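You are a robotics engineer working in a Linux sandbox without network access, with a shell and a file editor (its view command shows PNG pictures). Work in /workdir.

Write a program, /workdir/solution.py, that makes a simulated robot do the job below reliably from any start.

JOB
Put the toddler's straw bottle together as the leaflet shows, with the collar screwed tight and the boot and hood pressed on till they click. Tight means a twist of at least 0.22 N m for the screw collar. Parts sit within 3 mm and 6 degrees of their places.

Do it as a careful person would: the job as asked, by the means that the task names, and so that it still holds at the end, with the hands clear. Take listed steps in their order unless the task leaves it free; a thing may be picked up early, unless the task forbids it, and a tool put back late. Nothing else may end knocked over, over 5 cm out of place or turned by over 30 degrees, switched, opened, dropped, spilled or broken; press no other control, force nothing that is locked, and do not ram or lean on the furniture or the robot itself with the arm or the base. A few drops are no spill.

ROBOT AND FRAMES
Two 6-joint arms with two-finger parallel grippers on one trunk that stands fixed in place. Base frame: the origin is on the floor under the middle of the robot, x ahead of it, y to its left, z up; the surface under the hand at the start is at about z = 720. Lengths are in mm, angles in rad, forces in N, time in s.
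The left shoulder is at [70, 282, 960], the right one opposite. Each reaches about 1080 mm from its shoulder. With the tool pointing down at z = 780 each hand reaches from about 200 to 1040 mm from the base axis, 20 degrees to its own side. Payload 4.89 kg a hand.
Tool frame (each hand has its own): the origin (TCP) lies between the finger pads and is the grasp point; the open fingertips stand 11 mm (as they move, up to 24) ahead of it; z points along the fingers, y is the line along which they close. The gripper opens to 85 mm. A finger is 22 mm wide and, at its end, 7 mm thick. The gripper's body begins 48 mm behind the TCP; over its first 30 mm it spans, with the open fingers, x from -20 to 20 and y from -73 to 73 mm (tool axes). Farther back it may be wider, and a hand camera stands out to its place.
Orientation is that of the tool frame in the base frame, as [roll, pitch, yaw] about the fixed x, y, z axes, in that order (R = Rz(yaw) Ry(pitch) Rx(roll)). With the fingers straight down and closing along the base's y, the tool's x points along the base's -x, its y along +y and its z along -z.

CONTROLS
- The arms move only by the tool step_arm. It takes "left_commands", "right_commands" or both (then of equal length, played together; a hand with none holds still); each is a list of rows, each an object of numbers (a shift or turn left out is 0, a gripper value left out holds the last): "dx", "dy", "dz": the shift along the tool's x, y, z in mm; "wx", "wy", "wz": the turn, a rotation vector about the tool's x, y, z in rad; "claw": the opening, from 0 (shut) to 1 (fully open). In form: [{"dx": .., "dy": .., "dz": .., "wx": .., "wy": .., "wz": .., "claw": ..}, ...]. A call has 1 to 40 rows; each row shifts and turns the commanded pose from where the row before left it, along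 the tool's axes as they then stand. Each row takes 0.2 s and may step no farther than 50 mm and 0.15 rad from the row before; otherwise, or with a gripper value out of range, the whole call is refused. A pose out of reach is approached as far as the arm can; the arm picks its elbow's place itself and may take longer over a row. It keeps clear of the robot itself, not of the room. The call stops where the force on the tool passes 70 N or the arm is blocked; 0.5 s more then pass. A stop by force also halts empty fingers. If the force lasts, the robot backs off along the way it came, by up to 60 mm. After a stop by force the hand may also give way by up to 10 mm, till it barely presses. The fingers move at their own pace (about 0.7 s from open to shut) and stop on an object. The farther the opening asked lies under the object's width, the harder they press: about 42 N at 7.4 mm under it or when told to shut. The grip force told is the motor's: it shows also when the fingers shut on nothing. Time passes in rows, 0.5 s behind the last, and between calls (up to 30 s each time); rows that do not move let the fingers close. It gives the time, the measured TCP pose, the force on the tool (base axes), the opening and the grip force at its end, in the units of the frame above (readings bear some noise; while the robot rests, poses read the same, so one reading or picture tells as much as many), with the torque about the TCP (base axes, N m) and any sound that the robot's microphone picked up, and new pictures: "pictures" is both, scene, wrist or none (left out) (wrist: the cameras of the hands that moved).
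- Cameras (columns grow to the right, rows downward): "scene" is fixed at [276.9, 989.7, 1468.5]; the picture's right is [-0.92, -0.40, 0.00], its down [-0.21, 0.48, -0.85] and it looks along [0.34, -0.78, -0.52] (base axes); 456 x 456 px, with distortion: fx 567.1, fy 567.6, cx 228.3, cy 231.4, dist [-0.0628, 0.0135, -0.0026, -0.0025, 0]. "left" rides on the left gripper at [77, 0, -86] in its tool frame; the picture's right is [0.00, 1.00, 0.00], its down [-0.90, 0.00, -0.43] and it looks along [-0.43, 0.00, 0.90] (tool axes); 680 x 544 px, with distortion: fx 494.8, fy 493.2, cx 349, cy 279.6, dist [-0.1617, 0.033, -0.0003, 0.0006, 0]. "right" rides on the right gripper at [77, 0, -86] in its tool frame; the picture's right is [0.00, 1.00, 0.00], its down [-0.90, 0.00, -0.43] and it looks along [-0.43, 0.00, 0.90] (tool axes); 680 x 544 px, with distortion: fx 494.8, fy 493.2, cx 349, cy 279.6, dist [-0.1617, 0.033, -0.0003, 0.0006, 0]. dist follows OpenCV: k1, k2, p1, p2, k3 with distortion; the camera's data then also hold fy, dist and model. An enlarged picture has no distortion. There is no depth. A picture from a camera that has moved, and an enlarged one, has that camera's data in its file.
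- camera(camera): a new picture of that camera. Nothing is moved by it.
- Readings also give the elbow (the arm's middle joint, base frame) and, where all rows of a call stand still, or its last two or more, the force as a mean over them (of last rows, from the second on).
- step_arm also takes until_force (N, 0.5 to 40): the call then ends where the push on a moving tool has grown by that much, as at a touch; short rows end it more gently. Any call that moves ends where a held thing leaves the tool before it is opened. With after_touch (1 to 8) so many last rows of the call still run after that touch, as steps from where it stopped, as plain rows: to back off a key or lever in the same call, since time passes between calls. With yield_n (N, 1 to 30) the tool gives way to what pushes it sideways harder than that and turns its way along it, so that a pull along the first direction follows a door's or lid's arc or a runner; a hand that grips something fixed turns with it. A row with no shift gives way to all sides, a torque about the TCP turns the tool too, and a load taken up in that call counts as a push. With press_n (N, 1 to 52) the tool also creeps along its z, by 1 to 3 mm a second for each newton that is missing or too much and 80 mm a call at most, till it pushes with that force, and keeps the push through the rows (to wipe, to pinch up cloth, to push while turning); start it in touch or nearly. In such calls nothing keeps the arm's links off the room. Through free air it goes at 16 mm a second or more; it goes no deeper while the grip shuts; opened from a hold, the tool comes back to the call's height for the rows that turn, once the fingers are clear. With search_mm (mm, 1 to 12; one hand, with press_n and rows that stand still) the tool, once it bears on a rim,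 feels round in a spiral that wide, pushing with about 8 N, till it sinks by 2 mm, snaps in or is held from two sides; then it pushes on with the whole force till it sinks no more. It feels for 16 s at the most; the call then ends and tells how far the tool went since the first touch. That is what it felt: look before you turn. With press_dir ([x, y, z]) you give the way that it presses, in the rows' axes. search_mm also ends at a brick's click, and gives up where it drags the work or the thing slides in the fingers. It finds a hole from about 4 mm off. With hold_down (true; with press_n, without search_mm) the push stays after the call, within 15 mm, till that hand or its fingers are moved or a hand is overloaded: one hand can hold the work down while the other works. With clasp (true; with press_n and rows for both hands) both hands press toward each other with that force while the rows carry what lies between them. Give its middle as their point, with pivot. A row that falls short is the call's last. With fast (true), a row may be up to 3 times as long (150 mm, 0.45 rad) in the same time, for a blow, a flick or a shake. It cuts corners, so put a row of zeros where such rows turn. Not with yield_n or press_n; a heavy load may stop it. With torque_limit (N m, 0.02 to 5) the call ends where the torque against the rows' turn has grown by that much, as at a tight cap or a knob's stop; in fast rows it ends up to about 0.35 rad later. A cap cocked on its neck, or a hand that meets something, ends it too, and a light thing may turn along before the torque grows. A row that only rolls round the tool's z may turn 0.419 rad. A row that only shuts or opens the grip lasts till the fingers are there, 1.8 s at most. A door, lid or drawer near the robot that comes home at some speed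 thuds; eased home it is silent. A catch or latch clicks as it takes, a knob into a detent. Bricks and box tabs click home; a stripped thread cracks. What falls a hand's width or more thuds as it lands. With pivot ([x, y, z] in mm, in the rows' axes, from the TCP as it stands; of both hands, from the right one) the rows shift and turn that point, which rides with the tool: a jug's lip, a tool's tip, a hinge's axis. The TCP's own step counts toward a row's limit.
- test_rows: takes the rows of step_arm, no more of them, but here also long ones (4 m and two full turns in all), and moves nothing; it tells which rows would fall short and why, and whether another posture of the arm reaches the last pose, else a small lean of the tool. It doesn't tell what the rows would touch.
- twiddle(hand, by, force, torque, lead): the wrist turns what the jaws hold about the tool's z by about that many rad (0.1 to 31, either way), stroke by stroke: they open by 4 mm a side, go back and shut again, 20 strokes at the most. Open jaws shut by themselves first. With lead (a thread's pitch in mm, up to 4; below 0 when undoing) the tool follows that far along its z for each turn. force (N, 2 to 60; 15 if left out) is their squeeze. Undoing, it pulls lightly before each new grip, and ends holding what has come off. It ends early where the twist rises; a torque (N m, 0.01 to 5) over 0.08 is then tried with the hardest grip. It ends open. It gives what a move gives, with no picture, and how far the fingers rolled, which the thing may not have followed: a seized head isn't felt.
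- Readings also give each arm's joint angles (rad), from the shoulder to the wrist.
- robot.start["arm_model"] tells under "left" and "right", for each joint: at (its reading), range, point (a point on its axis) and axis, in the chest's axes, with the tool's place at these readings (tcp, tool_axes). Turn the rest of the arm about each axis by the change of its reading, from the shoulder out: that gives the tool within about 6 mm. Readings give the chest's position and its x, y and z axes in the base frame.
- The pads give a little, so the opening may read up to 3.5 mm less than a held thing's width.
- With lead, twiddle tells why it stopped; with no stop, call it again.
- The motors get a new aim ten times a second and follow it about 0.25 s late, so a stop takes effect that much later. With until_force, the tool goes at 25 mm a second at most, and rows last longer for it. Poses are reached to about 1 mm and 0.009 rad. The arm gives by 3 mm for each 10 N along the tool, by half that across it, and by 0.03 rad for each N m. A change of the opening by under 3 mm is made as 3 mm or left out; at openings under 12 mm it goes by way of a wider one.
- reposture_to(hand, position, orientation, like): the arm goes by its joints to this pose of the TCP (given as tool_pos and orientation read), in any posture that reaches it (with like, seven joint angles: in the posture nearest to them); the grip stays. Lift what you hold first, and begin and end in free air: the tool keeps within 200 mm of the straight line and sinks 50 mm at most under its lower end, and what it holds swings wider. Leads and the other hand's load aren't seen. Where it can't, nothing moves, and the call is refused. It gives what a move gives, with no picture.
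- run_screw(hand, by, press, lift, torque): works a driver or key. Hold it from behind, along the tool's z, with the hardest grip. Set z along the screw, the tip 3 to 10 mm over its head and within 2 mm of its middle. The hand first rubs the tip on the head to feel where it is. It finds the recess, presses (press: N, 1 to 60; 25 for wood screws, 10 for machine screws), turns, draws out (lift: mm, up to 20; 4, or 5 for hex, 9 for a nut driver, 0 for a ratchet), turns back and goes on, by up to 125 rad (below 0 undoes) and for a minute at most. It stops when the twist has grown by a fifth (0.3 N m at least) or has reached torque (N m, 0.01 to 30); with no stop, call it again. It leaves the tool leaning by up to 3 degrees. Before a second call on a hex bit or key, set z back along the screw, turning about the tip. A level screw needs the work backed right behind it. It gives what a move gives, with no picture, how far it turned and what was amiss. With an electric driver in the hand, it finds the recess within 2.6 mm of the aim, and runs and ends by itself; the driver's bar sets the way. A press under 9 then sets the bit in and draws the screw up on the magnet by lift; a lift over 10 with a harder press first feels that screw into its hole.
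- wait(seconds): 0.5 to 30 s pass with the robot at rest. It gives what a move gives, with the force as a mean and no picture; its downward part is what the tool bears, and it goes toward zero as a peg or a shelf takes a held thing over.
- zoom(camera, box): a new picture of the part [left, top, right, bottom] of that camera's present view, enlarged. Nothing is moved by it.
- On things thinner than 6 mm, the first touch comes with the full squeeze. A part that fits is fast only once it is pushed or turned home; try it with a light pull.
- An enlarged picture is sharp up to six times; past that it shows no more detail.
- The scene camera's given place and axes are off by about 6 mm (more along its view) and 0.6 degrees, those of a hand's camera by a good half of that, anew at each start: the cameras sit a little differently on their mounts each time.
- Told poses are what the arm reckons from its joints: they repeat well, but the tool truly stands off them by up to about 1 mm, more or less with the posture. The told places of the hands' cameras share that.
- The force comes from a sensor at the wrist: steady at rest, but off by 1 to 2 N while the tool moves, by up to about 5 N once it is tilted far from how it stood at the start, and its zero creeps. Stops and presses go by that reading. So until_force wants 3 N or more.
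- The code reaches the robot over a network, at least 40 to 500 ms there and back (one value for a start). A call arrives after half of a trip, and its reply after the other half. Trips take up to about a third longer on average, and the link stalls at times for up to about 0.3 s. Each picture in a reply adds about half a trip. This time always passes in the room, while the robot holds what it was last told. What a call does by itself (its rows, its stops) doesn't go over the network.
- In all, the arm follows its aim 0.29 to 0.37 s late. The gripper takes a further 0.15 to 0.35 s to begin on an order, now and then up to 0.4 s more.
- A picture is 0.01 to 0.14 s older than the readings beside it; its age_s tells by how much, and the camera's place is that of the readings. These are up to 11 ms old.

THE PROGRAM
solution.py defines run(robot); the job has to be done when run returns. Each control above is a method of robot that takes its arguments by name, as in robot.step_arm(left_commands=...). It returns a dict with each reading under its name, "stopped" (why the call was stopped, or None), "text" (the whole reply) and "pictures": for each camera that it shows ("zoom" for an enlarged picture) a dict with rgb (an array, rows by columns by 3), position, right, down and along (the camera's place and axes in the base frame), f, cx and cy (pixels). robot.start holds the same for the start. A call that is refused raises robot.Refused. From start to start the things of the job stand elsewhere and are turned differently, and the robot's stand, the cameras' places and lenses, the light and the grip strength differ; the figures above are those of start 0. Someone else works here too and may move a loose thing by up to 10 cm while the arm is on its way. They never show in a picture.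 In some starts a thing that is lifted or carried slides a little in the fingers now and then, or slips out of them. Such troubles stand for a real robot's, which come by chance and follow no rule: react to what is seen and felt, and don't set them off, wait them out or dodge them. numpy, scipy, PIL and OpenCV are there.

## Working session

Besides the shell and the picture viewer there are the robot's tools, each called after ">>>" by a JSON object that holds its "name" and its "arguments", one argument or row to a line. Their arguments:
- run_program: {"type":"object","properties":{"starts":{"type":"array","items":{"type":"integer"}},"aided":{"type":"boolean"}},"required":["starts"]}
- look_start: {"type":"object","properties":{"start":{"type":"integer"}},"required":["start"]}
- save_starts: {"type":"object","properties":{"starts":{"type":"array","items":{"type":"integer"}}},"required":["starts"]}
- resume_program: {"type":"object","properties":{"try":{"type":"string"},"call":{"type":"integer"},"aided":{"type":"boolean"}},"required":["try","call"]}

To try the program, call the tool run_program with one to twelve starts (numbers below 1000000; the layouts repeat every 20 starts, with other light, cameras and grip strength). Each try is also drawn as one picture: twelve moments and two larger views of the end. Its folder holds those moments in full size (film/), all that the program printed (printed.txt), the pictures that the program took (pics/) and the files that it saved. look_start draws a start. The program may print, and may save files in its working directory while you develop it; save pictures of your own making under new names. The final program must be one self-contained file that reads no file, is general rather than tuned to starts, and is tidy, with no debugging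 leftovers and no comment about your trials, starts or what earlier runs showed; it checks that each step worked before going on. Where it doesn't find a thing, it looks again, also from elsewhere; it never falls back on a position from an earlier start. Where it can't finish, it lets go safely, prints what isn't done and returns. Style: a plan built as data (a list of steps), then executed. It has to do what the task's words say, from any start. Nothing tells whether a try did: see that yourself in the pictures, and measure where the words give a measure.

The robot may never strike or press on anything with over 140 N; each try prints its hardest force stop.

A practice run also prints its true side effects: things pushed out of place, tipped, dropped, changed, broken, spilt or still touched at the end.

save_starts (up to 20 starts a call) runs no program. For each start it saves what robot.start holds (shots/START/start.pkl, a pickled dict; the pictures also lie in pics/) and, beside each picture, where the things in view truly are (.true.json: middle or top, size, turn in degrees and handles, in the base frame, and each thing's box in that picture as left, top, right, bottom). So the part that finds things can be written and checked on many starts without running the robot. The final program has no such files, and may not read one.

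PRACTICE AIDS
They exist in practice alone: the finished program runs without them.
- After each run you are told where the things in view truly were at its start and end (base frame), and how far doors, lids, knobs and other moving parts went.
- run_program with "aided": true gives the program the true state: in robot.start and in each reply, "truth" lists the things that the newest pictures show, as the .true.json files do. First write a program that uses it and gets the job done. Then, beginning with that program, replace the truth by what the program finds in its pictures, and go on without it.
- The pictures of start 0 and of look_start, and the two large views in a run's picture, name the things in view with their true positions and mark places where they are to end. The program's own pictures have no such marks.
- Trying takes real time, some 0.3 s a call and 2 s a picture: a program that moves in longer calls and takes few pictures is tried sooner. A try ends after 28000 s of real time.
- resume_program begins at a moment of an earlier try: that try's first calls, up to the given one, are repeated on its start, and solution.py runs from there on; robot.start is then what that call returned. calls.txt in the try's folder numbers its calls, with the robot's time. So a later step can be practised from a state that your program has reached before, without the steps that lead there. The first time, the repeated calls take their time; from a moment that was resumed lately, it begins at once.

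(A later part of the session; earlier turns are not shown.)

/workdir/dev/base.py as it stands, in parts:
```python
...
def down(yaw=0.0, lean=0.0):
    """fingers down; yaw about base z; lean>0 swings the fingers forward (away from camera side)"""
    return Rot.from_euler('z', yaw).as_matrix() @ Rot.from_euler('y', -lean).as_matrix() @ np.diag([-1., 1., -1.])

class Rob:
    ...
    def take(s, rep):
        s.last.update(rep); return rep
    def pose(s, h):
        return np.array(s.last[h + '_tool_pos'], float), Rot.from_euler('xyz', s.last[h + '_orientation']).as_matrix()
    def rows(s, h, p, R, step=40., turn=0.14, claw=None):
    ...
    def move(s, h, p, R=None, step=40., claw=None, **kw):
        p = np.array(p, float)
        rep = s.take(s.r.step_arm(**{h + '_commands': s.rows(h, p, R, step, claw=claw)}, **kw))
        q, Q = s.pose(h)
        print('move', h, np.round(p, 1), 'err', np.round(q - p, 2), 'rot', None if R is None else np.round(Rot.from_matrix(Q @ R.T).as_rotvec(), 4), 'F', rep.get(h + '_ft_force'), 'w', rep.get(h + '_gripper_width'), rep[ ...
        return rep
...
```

View /workdir/pics/m.png

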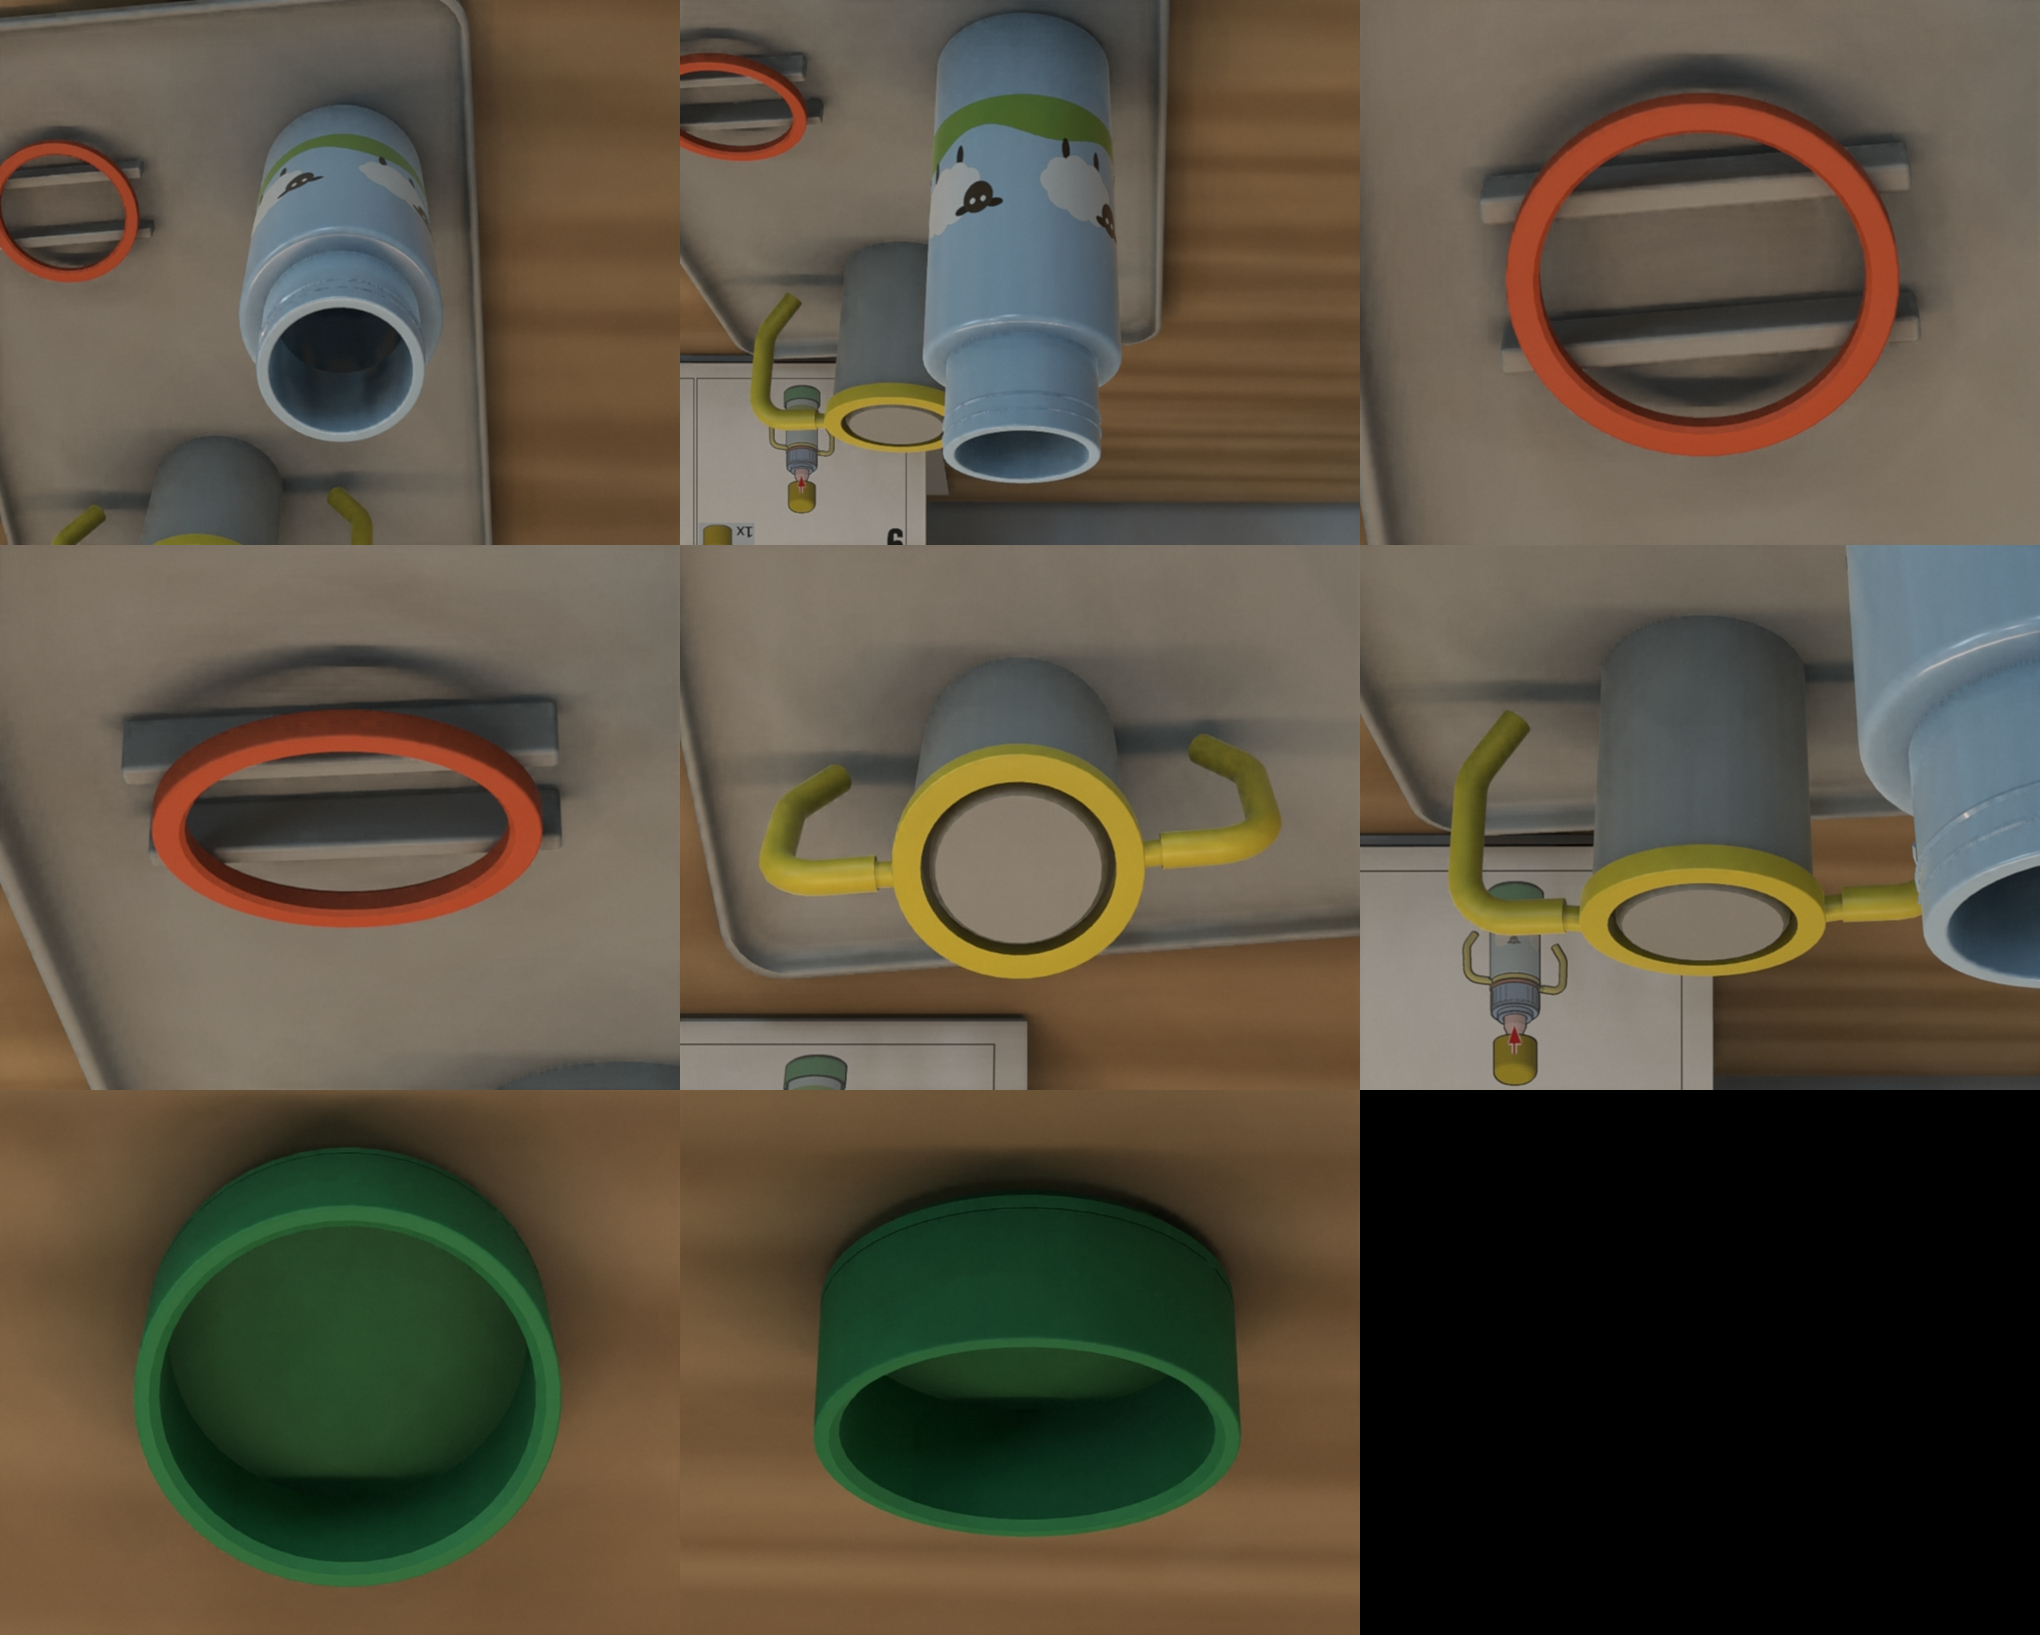

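View /workdir/pics/m2.png

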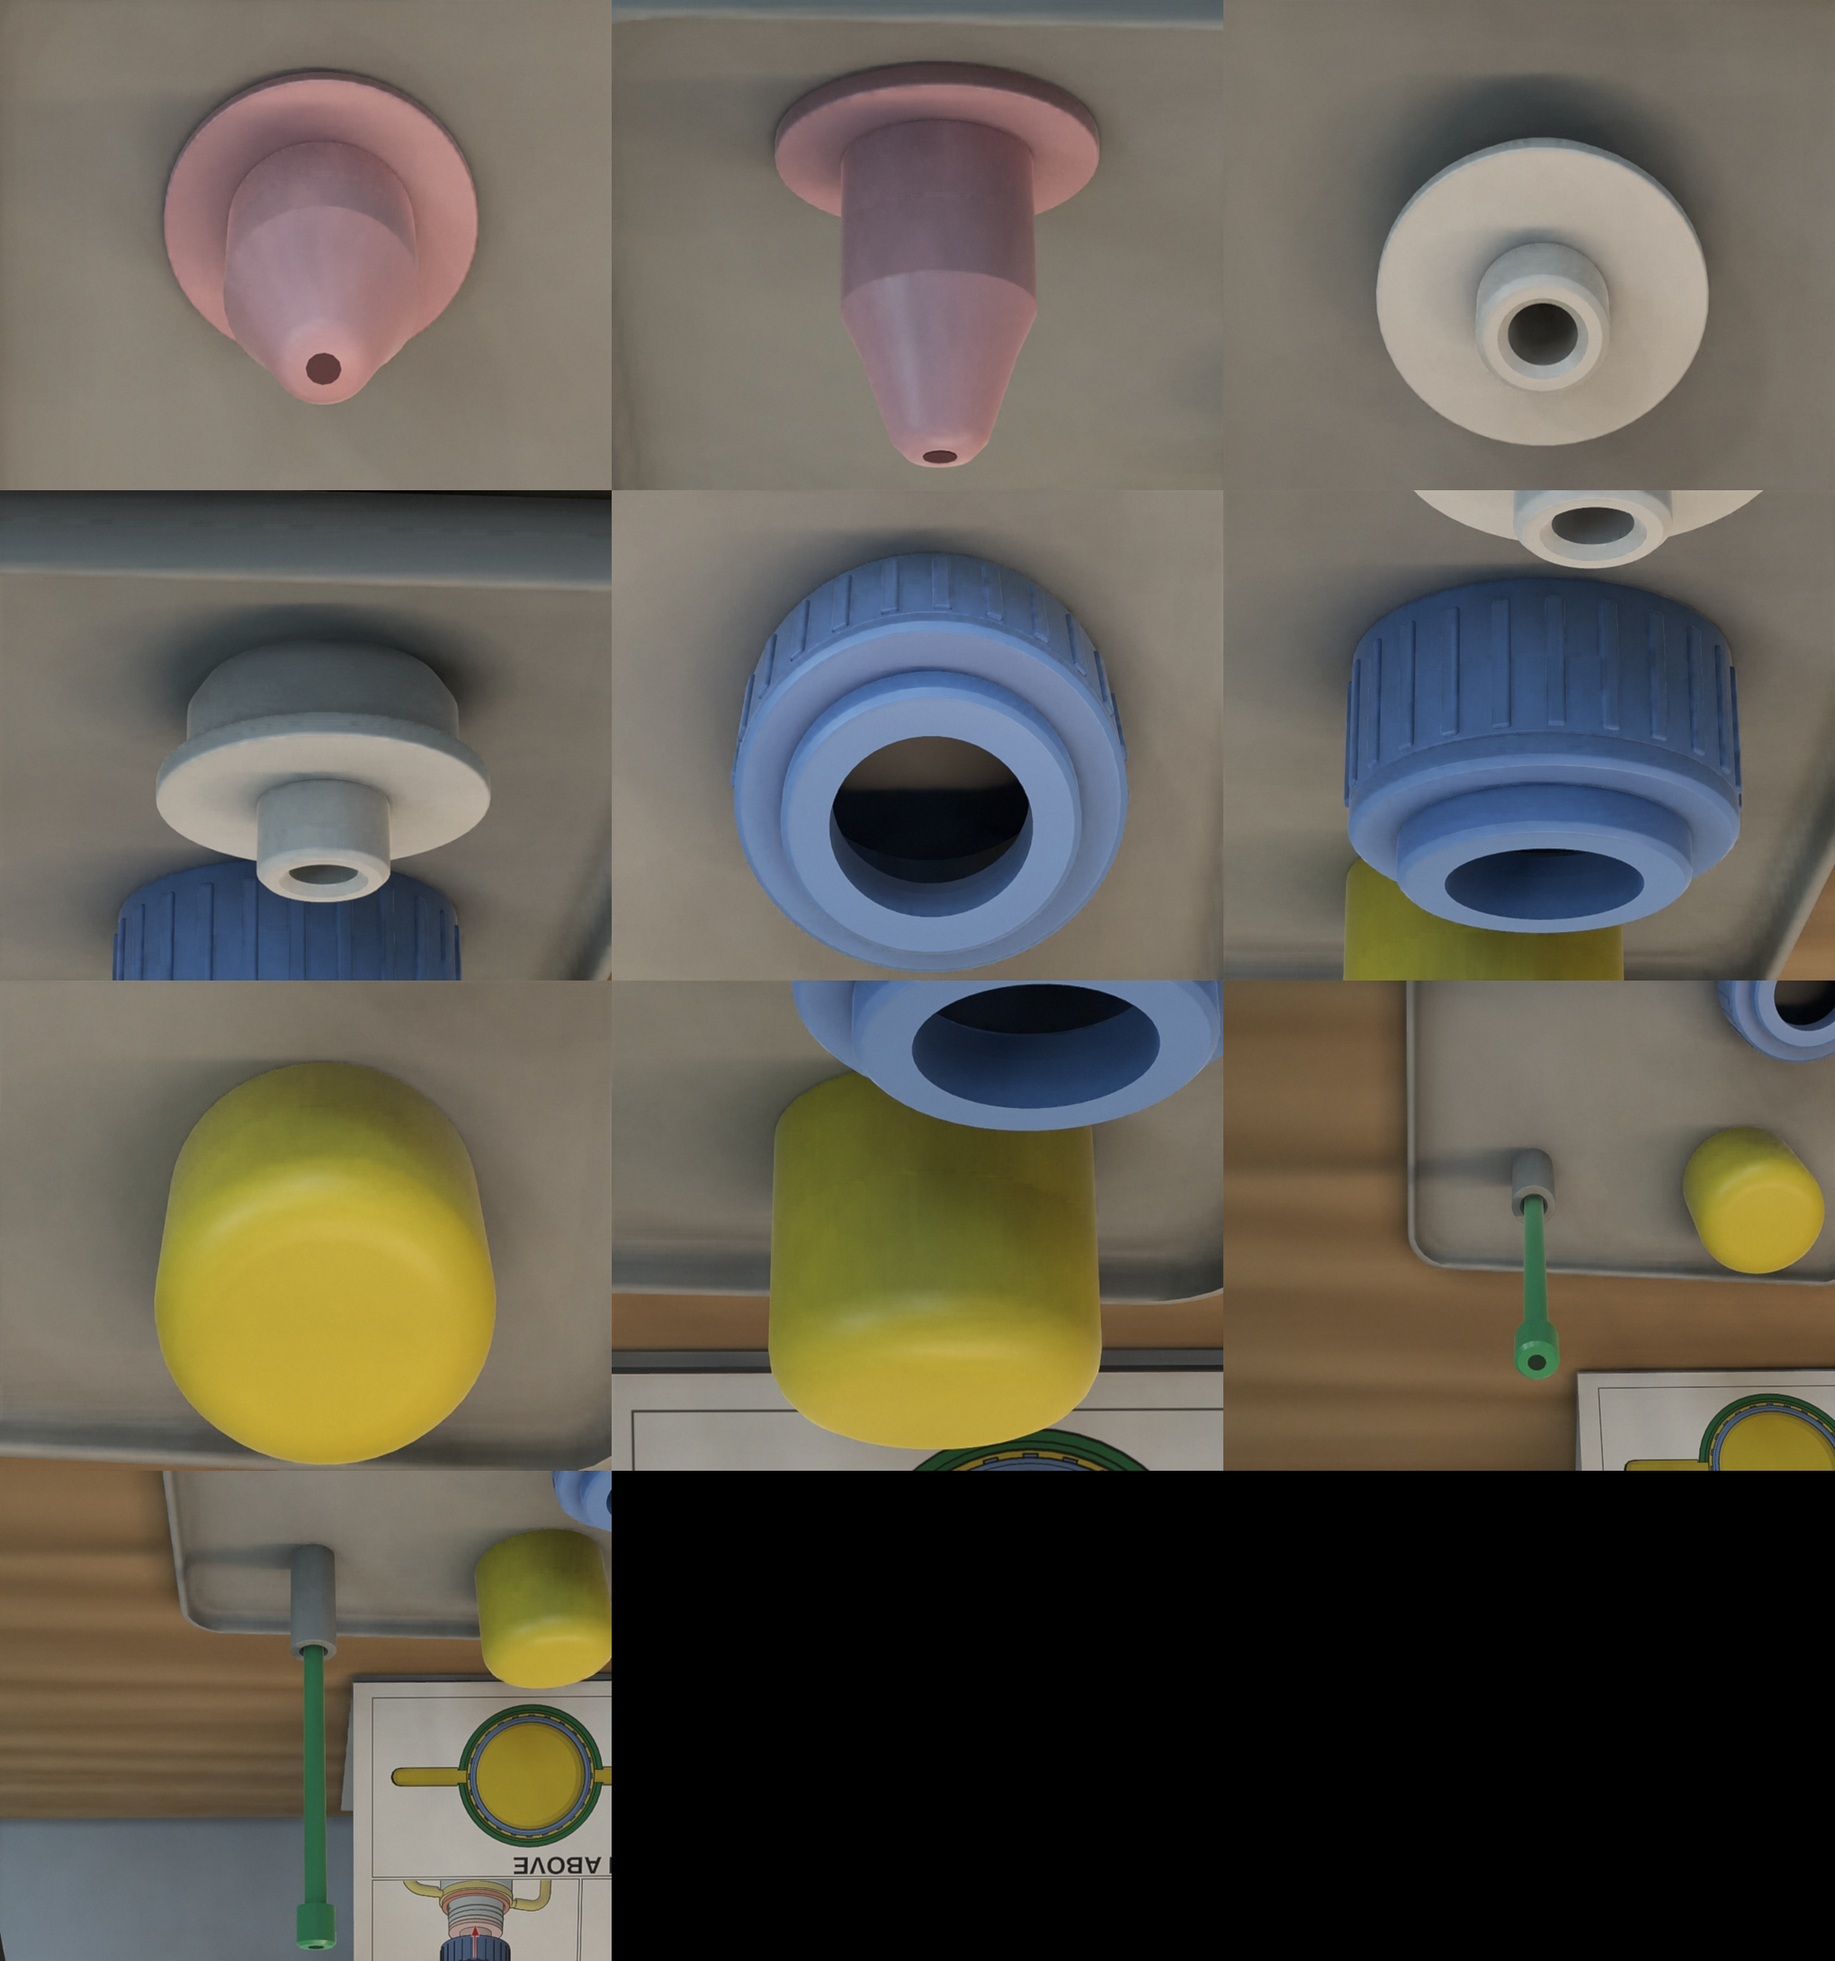

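```bash
cd /workdir; cat > dev/e2.py <<'E'
def run(robot):
    b = Rob(robot)
    P=np.array([650.,-100,900]); R=down()
    b.move('right',P,R)
    def show(tag,rep):
        b.take(rep); q,Q=b.pose('right'); print(tag, rep['time_s'], np.round(q-P,2), np.round(Rot.from_matrix(Q@R.T).as_rotvec()*1000,0), rep['right_ft_force'], 'L', rep['left_tool_pos'])
    for i in range(5): show('zero', robot.step_arm(right_commands=[{'dz':0}]))
    for i in range(2): show('wait', robot.wait(seconds=1))
    for i in range(6): show('corr', robot.step_arm(right_commands=b.rows('right',P,R)))
    for i in range(4):
        show('dn', robot.step_arm(right_commands=[{'dz':10}]*2)); show('up', robot.step_arm(right_commands=[{'dz':-10}]*2))
    for i in range(8): show('dz1', robot.step_arm(right_commands=[{'dz':1}]))
    for i in range(4): show('dz.3', robot.step_arm(right_commands=[{'dz':.3}]))
    for i in range(6): show('dy.3', robot.step_arm(right_commands=[{'dy':.3}]))
    for i in range(3): show('uf', robot.step_arm(right_commands=[{'dz':1}]*3,until_force=4))
    for i in range(3): show('left', robot.step_arm(left_commands=[{'dz':-5}]))
    for i in range(3): show('claw', robot.step_arm(right_commands=[{'claw':.8-.2*i}]))
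    for i in range(3): show('long0', robot.step_arm(right_commands=[{'dz':0}]*10))
E
cat dev/base.py dev/e2.py > solution.py
```

```text
(no output)
```

>>> {"name": "run_program", "arguments": {
  "starts": [0],
  "aided": true
}}

```text
start 0: the program ran to its end; ended at 77 s after 52 calls; force stops 0; side effects: none; picture: runs/004_start0/film.png
truly, at the start (base frame, mm): bottle boot middle [654.0, 79.0, 733.0], turned 163.0 degrees; handle ring middle [830.0, 258.0, 760.0], turned -85.0 degrees; neck ring middle [708.0, 212.0, 734.0], turned 5.0 degrees; straw disc middle [660.0, -79.0, 736.0], turned -4.0 degrees; valve straw middle [814.0, -179.0, 795.0], turned -4.0 degrees; drinking spout middle [654.0, -169.0, 745.0], turned -4.0 degrees; toddler bottle middle [700.0, 307.0, 789.0], turned -85.0 degrees; screw collar middle [740.0, -84.0, 740.0], turned -4.0 degrees; spout hood middle [821.0, -95.0, 745.0], turned -4.0 degrees; lid parts tray middle [737.0, -129.0, 742.0], turned -94.0 degrees; straw bottle tray middle [764.0, 262.0, 756.0], turned -85.0 degrees
truly, at the end (base frame, mm): bottle boot middle [654.0, 79.0, 733.0], turned 163.0 degrees; handle ring middle [830.0, 258.0, 760.0], turned -85.0 degrees; neck ring middle [708.0, 212.0, 734.0], turned 5.0 degrees; straw disc middle [660.0, -79.0, 736.0], turned -4.0 degrees; valve straw middle [814.0, -179.0, 795.0], turned -4.0 degrees; drinking spout middle [654.0, -169.0, 745.0], turned -4.0 degrees; toddler bottle middle [700.0, 307.0, 789.0], turned -85.0 degrees; screw collar middle [740.0, -84.0, 740.0], turned -4.0 degrees; spout hood middle [821.0, -95.0, 745.0], turned -4.0 degrees; lid parts tray middle [737.0, -129.0, 742.0], turned -94.0 degrees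; straw bottle tray middle [764.0, 262.0, 756.0], turned -85.0 degrees; straw bottle leaflet middle [1010.0, 50.0, 853.0], turned -90.0 degrees
[ 0.2 -0.1 -0.6] [ 0. -2. -1.] [0.6, 0.1, -0.3] L [650.0, 328.0, 1059.7]
dz1 33.4 [ 0.2  0.  -1.7] [ 0. -2. -1.] [0.3, -0.3, -0.2] L [650.0, 328.0, 1059.7]
dz1 34.7 [ 0.1 -0.2 -2.8] [ 0. -2. -1.] [0.5, -0.2, -0.3] L [650.0, 328.0, 1059.7]
dz1 36.0 [ 0.2 -0.1 -3.7] [ 0. -2. -1.] [0.2, 0.1, -0.1] L [650.0, 328.0, 1059.7]
dz1 37.2 [ 0.2  0.  -4.7] [ 0. -2. -1.] [0.4, 0.2, -0.3] L [650.0, 328.0, 1059.7]
dz1 38.5 [ 0.3  0.  -5.9] [ 0. -2. -1.] [0.0, 0.1, -0.2] L [650.0, 328.0, 1059.7]
dz1 39.8 [ 0.4 -0.1 -6.7] [ 0. -2. -1.] [0.3, 0.0, -0.2] L [650.0, 328.0, 1059.7]
dz1 41.0 [ 0.2  0.1 -7.7] [ 0. -2. -1.] [0.4, 0.1, -0.1] L [650.0, 328.0, 1059.7]
dz.3 42.3 [ 0.2  0.1 -7.7] [ 0. -2. -1.] [0.6, 0.1, -0.2] L [650.0, 328.0, 1059.7]
dz.3 43.5 [ 0.2  0.1 -7.7] [ 0. -2. -1.] [0.6, 0.1, 0.1] L [650.0, 328.0, 1059.7]
dz.3 44.8 [ 0.1 -0.1 -8.8] [ 0. -2. -1.] [0.6, 0.0, 0.0] L [650.0, 328.0, 1059.7]
dz.3 46.0 [ 0.1 -0.1 -8.8] [ 0. -2. -1.] [0.6, -0.3, -0.1] L [650.0, 328.0, 1059.7]
dy.3 47.3 [ 0.1 -0.1 -8.8] [ 0. -2. -1.] [0.5, -0.2, 0.0] L [650.0, 328.0, 1059.7]
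dy.3 48.6 [ 0.1 -0.1 -8.8] [ 0. -2. -1.] [0.6, -0.2, -0.1] L [650.0, 328.0, 1059.7]
dy.3 49.8 [ 0.8  1.1 -8.7] [ 0. -2. -1.] [0.3, 0.0, 0.1] L [650.0, 328.0, 1059.7]
dy.3 51.1 [ 0.7  0.8 -8.6] [ 0. -2. -1.] [0.2, -0.2, 0.1] L [650.0, 328.0, 1059.7]
dy.3 52.3 [ 0.7  0.8 -8.6] [ 0. -2. -1.] [0.2, -0.1, 0.2] L [650.0, 328.0, 1059.7]
dy.3 53.6 [ 0.4  1.7 -8.9] [ 0. -2. -1.] [0.3, -0.5, 0.1] L [650.0, 328.0, 1059.7]
uf 55.2 [  0.2   1.8 -11.6] [ 0. -2. -1.] [0.4, 0.0, 0.0] L [650.0, 328.0, 1059.7]
uf 56.9 [  0.4   1.6 -14.5] [ 0. -2. -1.] [0.6, 0.0, 0.3] L [650.0, 328.0, 1059.7]
uf 58.5 [  0.3   1.8 -17.7] [ 0. -2. -1.] [0.2, 0.0, 0.3] L [650.0, 328.0, 1059.7]
left 60.0 [  0.3   1.8 -17.7] [ 0. -2. -1.] [0.1, 0.0, 0.3] L [650.0, 328.1, 1064.9]
left 61.2 [  0.3   1.8 -17.7] [ 0. -2. -1.] [0.5, -0.1, 0.3] L [650.0, 328.1, 1069.8]
left 62.5 [  0.3   1.8 -17.7] [ 0. -2. -1.] [0.3, -0.1, 0.3] L [650.1, 328.2, 1075.1]
claw 64.0 [  0.3   1.8 -17.7] [ 0. -2. -1.] [0.3, -0.1, 0.4] L [650.1, 328.3, 1075.0]
claw 65.6 [  0.3   1.8 -17.7] [ 0. -2. -1.] [0.3, -0.1, 0.4] L [650.0, 328.3, 1075.0]
claw 67.3 [  0.3   1.8 -17.7] [ 0. -2. -1.] [0.2, -0.1, 0.3] L [650.0, 328.3, 1075.0]
long0 70.4 [  0.3   1.8 -17.7] [ 0. -2. -1.] [0.1, 0.1, 0.2] L [650.0, 328.3, 1075.0]
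long0 73.4 [  0.3   1.8 -17.7] [ 0. -2. -1.] [0.2, 0.0, 0.5] L [650.0, 328.3, 1075.0]
long0 76.5 [  0.3   1.8 -17.7] [ 0. -2. -1.] [0.3, 0.0, 0.3] L [650.0, 328.3, 1075.0]
```

```bash
cd /workdir; cat runs/004_start0/printed.txt | head -24
```

```text
move right [ 650. -100.  900.] err [ 0.1  0.  -0.3] rot [-0.0016  0.002   0.0006] F [0.7, -0.1, 0.1] w 85.3 None
zero 3.0 [-0.1 -0.2 -0.2] [ 0. -2. -1.] [0.4, 0.0, -0.1] L [650.0, 328.1, 1059.7]
zero 4.2 [-0.1 -0.2 -0.2] [ 0. -2. -1.] [0.1, -0.2, -0.1] L [650.0, 328.1, 1059.7]
zero 5.5 [-0.1 -0.2 -0.2] [ 0. -2. -1.] [0.3, -0.1, -0.3] L [650.0, 328.1, 1059.7]
zero 6.8 [-0.1 -0.2 -0.2] [ 0. -2. -1.] [0.2, -0.3, -0.3] L [650.0, 328.1, 1059.7]
zero 8.0 [-0.1 -0.2 -0.2] [ 0. -2. -1.] [0.2, 0.0, 0.0] L [650.0, 328.1, 1059.7]
wait 9.9 [-0.1 -0.2 -0.2] [ 0. -2. -1.] [0.3, -0.3, -0.1] L [650.0, 328.1, 1059.7]
wait 11.7 [-0.1 -0.2 -0.2] [ 0. -2. -1.] [0.0, -0.1, -0.2] L [650.0, 328.1, 1059.7]
corr 13.0 [-0.1 -0.2 -0.2] [ 0. -2. -1.] [0.0, -0.1, -0.2] L [650.0, 328.1, 1059.7]
corr 14.2 [-0.1 -0.2 -0.2] [ 0. -2. -1.] [0.2, -0.1, -0.2] L [650.0, 328.1, 1059.7]
corr 15.5 [0.3 0.  0.8] [-4.  7. -1.] [-0.1, -0.5, 0.1] L [650.0, 328.0, 1059.7]
corr 16.7 [ 0.5  0.  -0.3] [ 0. -2. -1.] [0.3, -0.3, 0.1] L [650.0, 328.0, 1059.7]
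corr 17.9 [-1.1  0.5 -0.3] [ 0. -2. -1.] [0.0, -0.1, -0.3] L [650.0, 328.0, 1059.7]
corr 19.2 [0.3 0.1 0.8] [ 0. -2. -1.] [0.0, -0.3, -0.3] L [650.0, 328.0, 1059.7]
dn 20.7 [  0.2   0.  -19.4] [ 0. -0. -1.] [0.4, 0.0, 0.0] L [650.0, 328.0, 1059.7]
up 22.1 [ 0.6 -0.1  0.3] [ 0. -2. -1.] [0.3, -0.1, -0.5] L [650.0, 328.0, 1059.7]
dn 23.6 [  0.4   0.2 -20. ] [ 0. -0. -1.] [0.1, -0.2, 0.0] L [650.0, 328.0, 1059.7]
up 25.1 [0.4 0.1 0.3] [ 0. -2. -1.] [0.4, -0.1, -0.5] L [650.0, 328.0, 1059.7]
dn 26.5 [  0.5   0.1 -19.4] [ 0. -0. -1.] [0.1, 0.1, 0.0] L [650.0, 328.0, 1059.7]
up 28.0 [0.7 0.  0.1] [ 0. -2. -1.] [0.4, 0.0, -0.3] L [650.0, 328.0, 1059.7]
dn 29.4 [  0.2  -0.2 -19.5] [ 0. -0. -1.] [0.3, -0.2, -0.2] L [650.0, 328.0, 1059.7]
up 30.9 [ 0.3 -0.3  0.7] [ 0. -2. -1.] [0.3, 0.1, -0.6] L [650.0, 328.0, 1059.7]
dz1 32.2 [ 0.2 -0.1 -0.6] [ 0. -2. -1.] [0.6, 0.1, -0.3] L [650.0, 328.0, 1059.7]
dz1 33.4 [ 0.2  0.  -1.7] [ 0. -2. -1.] [0.3, -0.3, -0.2] L [650.0, 328.0, 1059.7]
```

```bash
cd /workdir; cat > dev/vis.py <<'E'
import numpy as np, cv2, json, math
from scipy.ndimage import map_coordinates
from scipy.optimize import least_squares
from scipy.spatial.transform import Rotation as Rot

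def load(path):
    c = json.load(open(path[:-4] + '.json')); c['rgb'] = cv2.imread(path)[:, :, ::-1].copy(); return c

class View:
    def __init__(s, c):
        s.rgb = c['rgb']; s.p = np.array(c['position'], float)
        s.R = Rot.from_matrix(np.array([c['right'], c['down'], c['along']], float).T).as_matrix()
        s.f = np.array([c['f'], c.get('fy', c['f'])]); s.c = np.array([c['cx'], c['cy']]); s.dist = c.get('dist')
        g = cv2.GaussianBlur(s.rgb.astype(np.float32), (0, 0), 1.0)
        s.gx = cv2.Sobel(g, cv2.CV_32F, 1, 0) / 8; s.gy = cv2.Sobel(g, cv2.CV_32F, 0, 1) / 8
    def proj(s, P):
        d = (P - s.p) @ s.R; x, y = d[..., 0] / d[..., 2], d[..., 1] / d[..., 2]
        if s.dist is not None:
            k1, k2, p1, p2, k3 = s.dist; r2 = x * x + y * y
            g = 1 + k1 * r2 + k2 * r2 ** 2 + k3 * r2 ** 3
            x, y = x * g + 2 * p1 * x * y + p2 * (r2 + 2 * x * x), y * g + p1 * (r2 + 2 * y * y) + 2 * p2 * x * y
        return np.stack([x, y], -1) * s.f + s.c
    def grad(s, uv, n):
        c = [uv[..., 1], uv[..., 0]]
        return np.sqrt(sum((map_coordinates(s.gx[..., k], c, order=1) * n[..., 0] + map_coordinates(s.gy[..., k], c, order=1) * n[..., 1]) ** 2 for k in range(3)))
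def circ(v, c, r, z, th):
    r = np.asarray(r)[..., None]; z = np.asarray(z)[..., None]
    P = np.stack(np.broadcast_arrays(c[0] + r * np.cos(th), c[1] + r * np.sin(th), c[2] + z + 0 * th), -1)
    T = np.stack([-np.sin(th), np.cos(th), 0 * th], -1)
    uv = v.proj(P); t = v.proj(P + .01 * T) - uv; t /= np.linalg.norm(t, axis=-1, keepdims=True)
    return uv, np.stack([t[..., 1], -t[..., 0]], -1)
E
cat > dev/meas.py <<'E'
import sys; sys.path.insert(0,'dev')
from vis import *
import glob
from scipy.ndimage import maximum_filter
fs=sorted(glob.glob('runs/003_start0/pics/*zoom.png'))
# name: centre, ref circle(r,z), range
T=[('bottle',(700,307,724),(17,130),(15,29),(90,132)),('neck',(708,212,732),(21.3,4),(19,27),(-2,6)),('handle',(830,258,792),(21.3,0),(17,29),(-9,2)),('boot',(654,79,720),(31,26),(25,32),(-1,28)),
('spout',(654,-169,724),(2.1,42),(1,22),(-1,44)),('disc',(660,-79,724),(4.2,23.7),(3,22),(-1,27)),('collar',(740,-84,724),(13,32),(11,28),(-1,34))]
th=np.linspace(0,2*np.pi,120,endpoint=False)
for i,(n,c,ref,rr,zz) in enumerate(T):
    maps=[]
    for k in (0,1):
        v=View(load(fs[2*i+k]))
        best=(0,)
        for step,rad in ((.3,6),(.05,.4)):
            c0=np.array(c,float) if step==.3 else best[1]; r0=ref[0] if step==.3 else best[2]
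            for dx in np.arange(-rad,rad+.01,step):
                for dy in np.arange(-rad,rad+.01,step):
                    rs=r0+np.arange(-3,4)*step*.7
                    uv,nn=circ(v,c0+[dx,dy,0],rs,ref[1]+0*rs,th[::2]); sc=np.sqrt(v.grad(uv,nn)).mean(-1); j=sc.argmax()
                    if sc[j]>best[0]: best=(sc[j],c0+[dx,dy,0],rs[j])
        print(n,k,np.round(best[1]-c,2),round(best[2],2))
        R,Z=np.meshgrid(np.arange(*rr,.1),np.arange(*zz,.1))
        uv,nn=circ(v,best[1],R,Z,th); g=np.minimum(v.grad(uv,nn),8)
        near=np.cos(th)<0.15
        maps.append((np.sqrt(g[...,near]).mean(-1),np.sqrt(g).mean(-1)))
        for nm,M in zip(('near','all'),maps[-1]):
            pk=np.argwhere((M==maximum_filter(M,7)))
            pk=sorted(pk,key=lambda p:-M[tuple(p)])[:8]
            print('    ',nm,' '.join(f'({R[tuple(p)]:.1f},{Z[tuple(p)]:.1f}):{M[tuple(p)]:.2f}' for p in pk))
E
time python3 dev/meas.py
```

```text
bottle 0 [ 0.55 -0.05  0.  ] 17.39
     near (17.0,127.8):2.83 (17.0,127.9):2.83 (17.0,128.0):2.83 (17.1,128.0):2.83 (16.9,128.1):2.83 (17.0,128.1):2.83 (17.1,128.1):2.83 (16.9,128.2):2.83
     all (17.4,128.7):2.83 (17.4,128.8):2.83 (17.5,128.8):2.83 (17.3,128.9):2.83 (17.4,128.9):2.83 (17.5,128.9):2.83 (17.3,129.0):2.83 (17.4,129.0):2.83
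bottle 1 [0.6  0.35 0.  ] 17.35
     near (16.7,129.3):2.83 (16.8,129.3):2.83 (16.9,129.3):2.83 (17.0,129.3):2.83 (16.7,129.4):2.83 (16.8,129.4):2.83 (16.9,129.4):2.83 (17.0,129.4):2.83
     all (17.1,129.4):2.83 (17.2,129.4):2.83 (17.0,129.5):2.83 (17.1,129.5):2.83 (17.2,129.5):2.83 (17.3,129.5):2.83 (17.4,129.5):2.83 (16.8,129.6):2.83
neck 0 [1.1  0.65 0.  ] 21.06
     near (25.4,1.6):2.83 (20.9,2.3):2.83 (20.9,2.4):2.83 (20.9,2.5):2.83 (20.8,2.6):2.83 (20.9,2.6):2.83 (20.8,2.7):2.83 (20.9,2.7):2.83
     all (21.1,3.5):2.83 (21.1,3.6):2.83 (21.2,3.6):2.83 (21.0,3.7):2.83 (21.1,3.7):2.83 (21.2,3.7):2.83 (21.0,3.8):2.83 (21.1,3.8):2.83
neck 1 [0.65 0.7  0.  ] 21.06
     near (20.9,3.8):2.83 (20.9,3.9):2.83 (21.0,3.9):2.83 (21.1,3.9):2.83 (20.9,4.0):2.83 (21.0,4.0):2.83 (21.1,4.0):2.83 (21.2,4.0):2.83
     all (20.9,3.9):2.83 (21.0,3.9):2.83 (21.1,3.9):2.83 (20.9,4.0):2.83 (21.0,4.0):2.83 (21.1,4.0):2.83 (21.2,4.0):2.83 (20.9,4.1):2.83
handle 0 [0.8  0.25 0.  ] 21.06
     near (17.9,-3.9):2.83 (17.9,-3.8):2.83 (17.9,-3.7):2.83 (18.0,-3.7):2.83 (17.9,-3.6):2.83 (18.0,-3.6):2.83 (17.9,-3.5):2.83 (18.0,-3.5):2.83
     all (18.5,-1.8):2.83 (18.4,-1.7):2.83 (18.5,-1.7):2.83 (18.4,-1.6):2.83 (18.5,-1.6):2.83 (18.3,-1.5):2.83 (18.4,-1.5):2.83 (18.5,-1.5):2.83
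handle 1 [1.15 0.45 0.  ] 21.09
     near (20.8,-0.6):2.83 (20.9,-0.6):2.83 (20.7,-0.5):2.83 (20.8,-0.5):2.83 (20.9,-0.5):2.83 (21.0,-0.5):2.83 (21.1,-0.5):2.83 (17.8,-0.4):2.83
     all (20.9,-0.5):2.83 (21.0,-0.5):2.83 (21.1,-0.5):2.83 (17.8,-0.4):2.83 (20.7,-0.4):2.83 (20.8,-0.4):2.83 (20.9,-0.4):2.83 (21.0,-0.4):2.83
boot 0 [0.25 0.7  0.  ] 30.68
     near (30.8,26.1):2.83 (30.7,25.7):2.83 (27.2,25.0):2.72 (28.5,26.1):2.67 (30.8,3.4):2.58 (27.1,22.5):2.28 (28.4,27.9):1.89 (27.4,17.2):1.83
     all (30.8,26.1):2.83 (30.7,25.7):2.83 (27.2,25.0):2.77 (28.5,26.2):2.49 (27.5,23.7):2.32 (29.0,21.2):1.88 (30.9,3.9):1.88 (28.0,27.3):1.83
boot 1 [0.4 0.9 0. ] 30.82
     near (27.2,25.2):2.82 (30.9,26.0):2.80 (31.0,3.3):2.68 (28.7,26.4):2.60 (31.1,5.3):2.30 (30.5,0.4):2.07 (30.5,27.5):2.05 (27.2,23.7):2.05
     all (30.9,26.0):2.81 (27.1,25.1):2.78 (28.6,26.2):2.39 (29.5,26.9):2.21 (27.9,24.2):2.15 (30.8,3.0):1.93 (30.9,0.8):1.63 (31.1,5.3):1.53
spout 0 [6.1 1.6 0. ] 1.58
     near (20.4,2.5):2.83 (20.4,2.6):2.83 (20.4,2.7):2.83 (20.4,2.8):2.83 (20.5,2.8):2.83 (20.4,2.9):2.83 (20.5,2.9):2.83 (20.4,3.0):2.83
     all (2.0,42.9):2.83 (2.1,42.9):2.83 (2.0,43.0):2.83 (2.1,43.0):2.83 (2.0,43.1):2.83 (2.1,43.1):2.83 (2.0,43.2):2.83 (2.1,43.2):2.83
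spout 1 [5.8 6.1 0. ] 2.8
     near (1.0,0.4):2.44 (1.0,21.9):2.24 (3.2,1.5):2.08 (4.2,2.1):2.03 (16.1,4.4):1.97 (14.1,2.7):1.92 (14.9,3.3):1.91 (11.8,1.3):1.88
     all (1.0,-0.2):2.02 (1.0,0.4):2.00 (1.9,-0.7):1.77 (2.6,-1.0):1.65 (3.2,-1.0):1.60 (1.0,21.8):1.59 (1.0,21.3):1.56 (2.2,43.9):1.56
disc 0 [6.1 1.9 0. ] 4.51
     near (20.6,14.8):2.83 (20.6,14.9):2.83 (20.6,15.0):2.83 (20.6,15.1):2.83 (20.6,15.2):2.83 (20.6,15.3):2.83 (20.6,15.4):2.83 (20.6,15.5):2.83
     all (20.6,15.0):2.83 (20.6,15.1):2.83 (20.6,15.2):2.83 (20.6,15.3):2.83 (20.6,15.4):2.83 (20.6,15.5):2.83 (20.6,15.6):2.83 (4.2,24.0):2.83
disc 1 [ 6.3 -6.4  0. ] 4.94
     near (3.0,10.6):2.11 (4.5,11.4):1.93 (3.5,8.4):1.86 (5.1,9.3):1.77 (10.9,15.5):1.75 (11.3,15.8):1.75 (5.8,12.1):1.74 (6.5,12.5):1.74
     all (3.1,8.1):1.99 (3.2,24.7):1.74 (6.8,12.7):1.66 (4.4,24.1):1.65 (3.9,24.3):1.64 (7.7,13.2):1.61 (4.4,26.9):1.57 (3.0,15.2):1.57
collar 0 [6.35 1.6  0.  ] 13.32
     near (13.2,31.2):2.83 (13.3,31.2):2.83 (13.2,31.3):2.83 (13.3,31.3):2.83 (13.2,31.4):2.83 (13.3,31.4):2.83 (13.4,31.4):2.83 (13.2,31.5):2.83
     all (13.5,31.6):2.83 (13.4,31.7):2.83 (13.5,31.7):2.83 (13.3,31.8):2.83 (13.4,31.8):2.83 (13.5,31.8):2.83 (13.6,31.8):2.83 (13.3,31.9):2.83
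collar 1 [-6.4 -5.3  0. ] 12.26
     near (11.2,27.4):1.82 (11.7,27.7):1.80 (11.0,31.2):1.78 (12.2,32.1):1.78 (12.3,28.0):1.77 (19.1,28.2):1.75 (13.8,28.8):1.75 (19.1,27.7):1.74
     all (11.5,31.4):1.63 (11.0,27.3):1.60 (19.1,28.2):1.59 (12.5,28.1):1.55 (15.7,30.0):1.53 (11.1,22.9):1.51 (18.3,33.9):1.48 (16.5,30.5):1.48
real	0m25.181s
user	0m20.796s
sys	0m4.467s
```

```bash
cd /workdir; sed -i 's/g=np.minimum(v.grad(uv,nn),8)/g=v.grad(uv,nn)/; s/((.3,6),(.05,.4))/((.4,9),(.05,.4))/; s/\[:8\]/[:9]/; s/for nm,M in zip((.near.,.all.),maps\[-1\])/for nm,M in list(zip(("near","all"),maps[-1]))[:2-k]/' dev/meas.py; sed -i "s/('spout',(654,-169,724),(2.1,42)/('spout',(660,-167,724),(20.5,3)/; s/('disc',(660,-79,724),(4.2,23.7)/('disc',(666,-77,724),(20.5,15)/; s/(740,-84,724)/(746,-82,724)/" dev/meas.py; python3 dev/meas.py
```

```text
Traceback (most recent call last):
  File "/workdir/dev/meas.py", line 16, in <module>
    c0=np.array(c,float) if step==.3 else best[1]; r0=ref[0] if step==.3 else best[2]
                                          ~~~~^^^
IndexError: tuple index out of range
```

```bash
cd /workdir; sed -i 's/step==.3/step==.4/g' dev/meas.py; python3 dev/meas.py
```

```text
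bottle 0 [ 0.55 -0.05  0.  ] 17.39
     near (17.4,130.0):6.99 (20.2,129.9):4.33 (17.1,123.2):3.40 (16.9,122.7):3.39 (20.5,105.0):2.91 (26.6,103.3):2.85 (24.7,105.3):2.68 (26.2,107.1):2.64 (20.7,96.1):2.64
     all (17.4,129.9):6.37 (20.2,129.9):4.59 (19.0,126.9):3.53 (21.1,128.2):2.86 (20.0,125.3):2.65 (20.9,123.9):2.64 (20.6,124.4):2.64 (21.2,123.5):2.64 (26.6,103.3):2.51
bottle 1 [0.6  0.35 0.  ] 17.35
     near (17.4,130.1):6.63 (19.8,131.3):5.05 (20.4,130.0):4.75 (16.4,128.2):3.76 (15.0,127.6):3.69 (26.9,102.9):3.13 (26.4,104.9):3.02 (24.9,131.9):2.98 (25.0,104.1):2.67
neck 0 [1.1  0.65 0.  ] 21.06
     near (25.2,4.4):4.26 (21.0,3.8):4.16 (21.7,5.8):3.49 (25.4,1.5):3.47 (19.9,0.2):2.68 (19.5,5.6):1.51 (19.0,3.9):1.48 (26.9,-2.0):1.21 (23.0,4.2):0.54
     all (21.1,4.0):4.25 (25.2,4.6):4.25 (20.8,2.2):3.62 (21.5,5.4):3.06 (22.8,-1.9):2.56 (24.2,-1.8):2.43 (23.4,-0.5):2.36 (20.0,0.4):2.28 (19.6,4.4):2.19
neck 1 [0.65 0.7  0.  ] 21.06
     near (21.2,4.2):4.72 (25.3,4.5):4.27 (25.4,0.9):3.38 (21.0,1.6):2.47 (21.2,-2.0):1.95 (22.7,-1.9):1.92 (26.8,0.6):1.54 (19.0,5.9):1.51 (26.9,4.2):1.15
handle 0 [0.8  0.25 0.  ] 21.06
     near (21.0,-0.1):6.94 (19.6,-3.7):4.54 (18.1,-7.0):4.45 (17.9,-0.1):4.45 (27.3,-0.2):4.04 (27.3,-5.7):3.77 (22.8,-2.3):0.63 (23.9,-3.9):0.61 (24.1,-3.4):0.61
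     all (21.0,-0.0):6.89 (18.0,0.1):5.02 (19.8,-3.2):4.77 (27.3,-0.3):4.57 (28.2,-2.1):3.44 (26.1,-9.0):2.88 (24.7,-6.7):2.66 (23.4,-9.0):2.50 (25.1,-0.4):0.61
handle 1 [1.15 0.45 0.  ] 21.09
     near (21.1,-0.0):6.16 (19.3,-1.1):4.47 (18.3,-1.7):4.19 (18.1,0.1):4.15 (27.4,-0.2):3.94 (27.3,-5.9):3.55 (20.9,1.6):3.53 (18.3,-5.3):2.38 (19.6,-4.7):2.35
boot 0 [0.25 0.7  0.  ] 30.68
     near (30.7,26.0):3.34 (27.1,24.7):3.25 (30.8,3.4):2.70 (28.5,26.1):2.70 (27.1,22.6):2.49 (27.2,16.8):1.97 (27.4,17.3):1.96 (28.4,27.9):1.89 (29.1,21.5):1.89
     all (30.7,26.0):3.58 (27.1,24.8):3.52 (28.5,26.2):2.51 (29.0,21.3):2.08 (30.9,3.8):1.94 (28.0,27.3):1.83 (29.9,23.6):1.77 (30.9,18.2):1.64 (29.7,-0.0):1.59
boot 1 [0.4 0.9 0. ] 30.82
     near (27.3,25.2):3.51 (28.6,26.2):3.32 (30.8,26.0):3.22 (31.0,3.3):2.85 (30.4,27.4):2.42 (31.1,5.3):2.36 (26.7,23.5):2.22 (30.7,0.5):2.07 (28.9,24.7):1.96
spout 0 [ 0.4 -0.4  0. ] 20.57
     near (2.0,42.4):6.41 (20.6,3.0):4.79 (1.0,40.3):4.67 (20.6,0.5):3.41 (20.6,-1.0):3.06 (12.2,3.7):2.58 (12.2,2.4):2.30 (12.2,23.5):2.19 (12.9,5.4):1.82
     all (2.1,42.6):6.12 (20.6,3.0):3.93 (1.0,40.3):2.77 (20.8,1.4):2.59 (21.2,0.7):2.48 (12.3,23.7):2.37 (5.7,41.0):2.11 (1.0,37.0):1.96 (4.3,38.3):1.84
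spout 1 [6.   0.05 0.  ] 21.06
     near (1.7,43.4):5.92 (1.0,43.1):5.83 (21.0,2.9):4.16 (21.1,-0.3):3.07 (12.4,24.0):2.41 (12.7,3.1):2.33 (16.0,-0.0):2.19 (14.7,-0.7):2.18 (14.1,-1.0):2.17
disc 0 [ 0.25 -0.25  0.  ] 20.68
     near (4.2,24.1):7.00 (20.7,12.5):5.11 (20.6,14.9):4.95 (5.5,25.4):4.03 (5.4,26.8):3.93 (8.2,15.8):3.42 (8.1,24.3):2.88 (17.6,4.5):2.80 (16.9,2.8):2.68
     all (4.2,24.2):6.69 (20.6,15.1):5.16 (5.5,25.4):3.52 (5.1,26.2):3.19 (8.3,16.1):2.89 (7.1,25.3):2.81 (7.9,23.7):2.56 (6.2,20.1):2.55 (8.1,24.4):2.37
disc 1 [7.85 0.15 0.  ] 21.3
     near (4.2,24.9):5.83 (21.2,14.9):4.31 (7.2,26.3):4.01 (8.4,24.5):3.95 (8.4,26.8):3.25 (3.0,11.8):2.86 (4.3,12.4):2.74 (5.0,12.7):2.72 (8.9,15.3):2.69
collar 0 [ 0.35 -0.4   0.  ] 13.38
     near (13.4,32.0):7.15 (26.5,24.9):3.41 (19.8,30.8):3.30 (19.9,26.1):3.20 (26.5,0.2):2.91 (19.9,24.6):2.83 (18.9,32.0):2.69 (25.8,22.8):2.69 (19.1,29.0):2.64
     all (13.4,32.1):6.63 (26.5,24.8):3.47 (18.9,31.9):2.89 (19.7,30.4):2.75 (12.0,28.7):2.59 (26.9,23.6):2.57 (11.2,27.0):2.57 (25.7,26.4):2.56 (13.3,23.0):2.55
collar 1 [ 9.4  -0.15  0.  ] 13.84
     near (13.8,32.1):6.88 (27.4,24.4):3.32 (20.5,30.9):3.01 (20.7,25.3):2.91 (18.1,33.9):2.85 (18.5,24.3):2.44 (27.0,21.1):2.37 (27.7,21.5):2.34 (27.7,-1.0):2.32
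```

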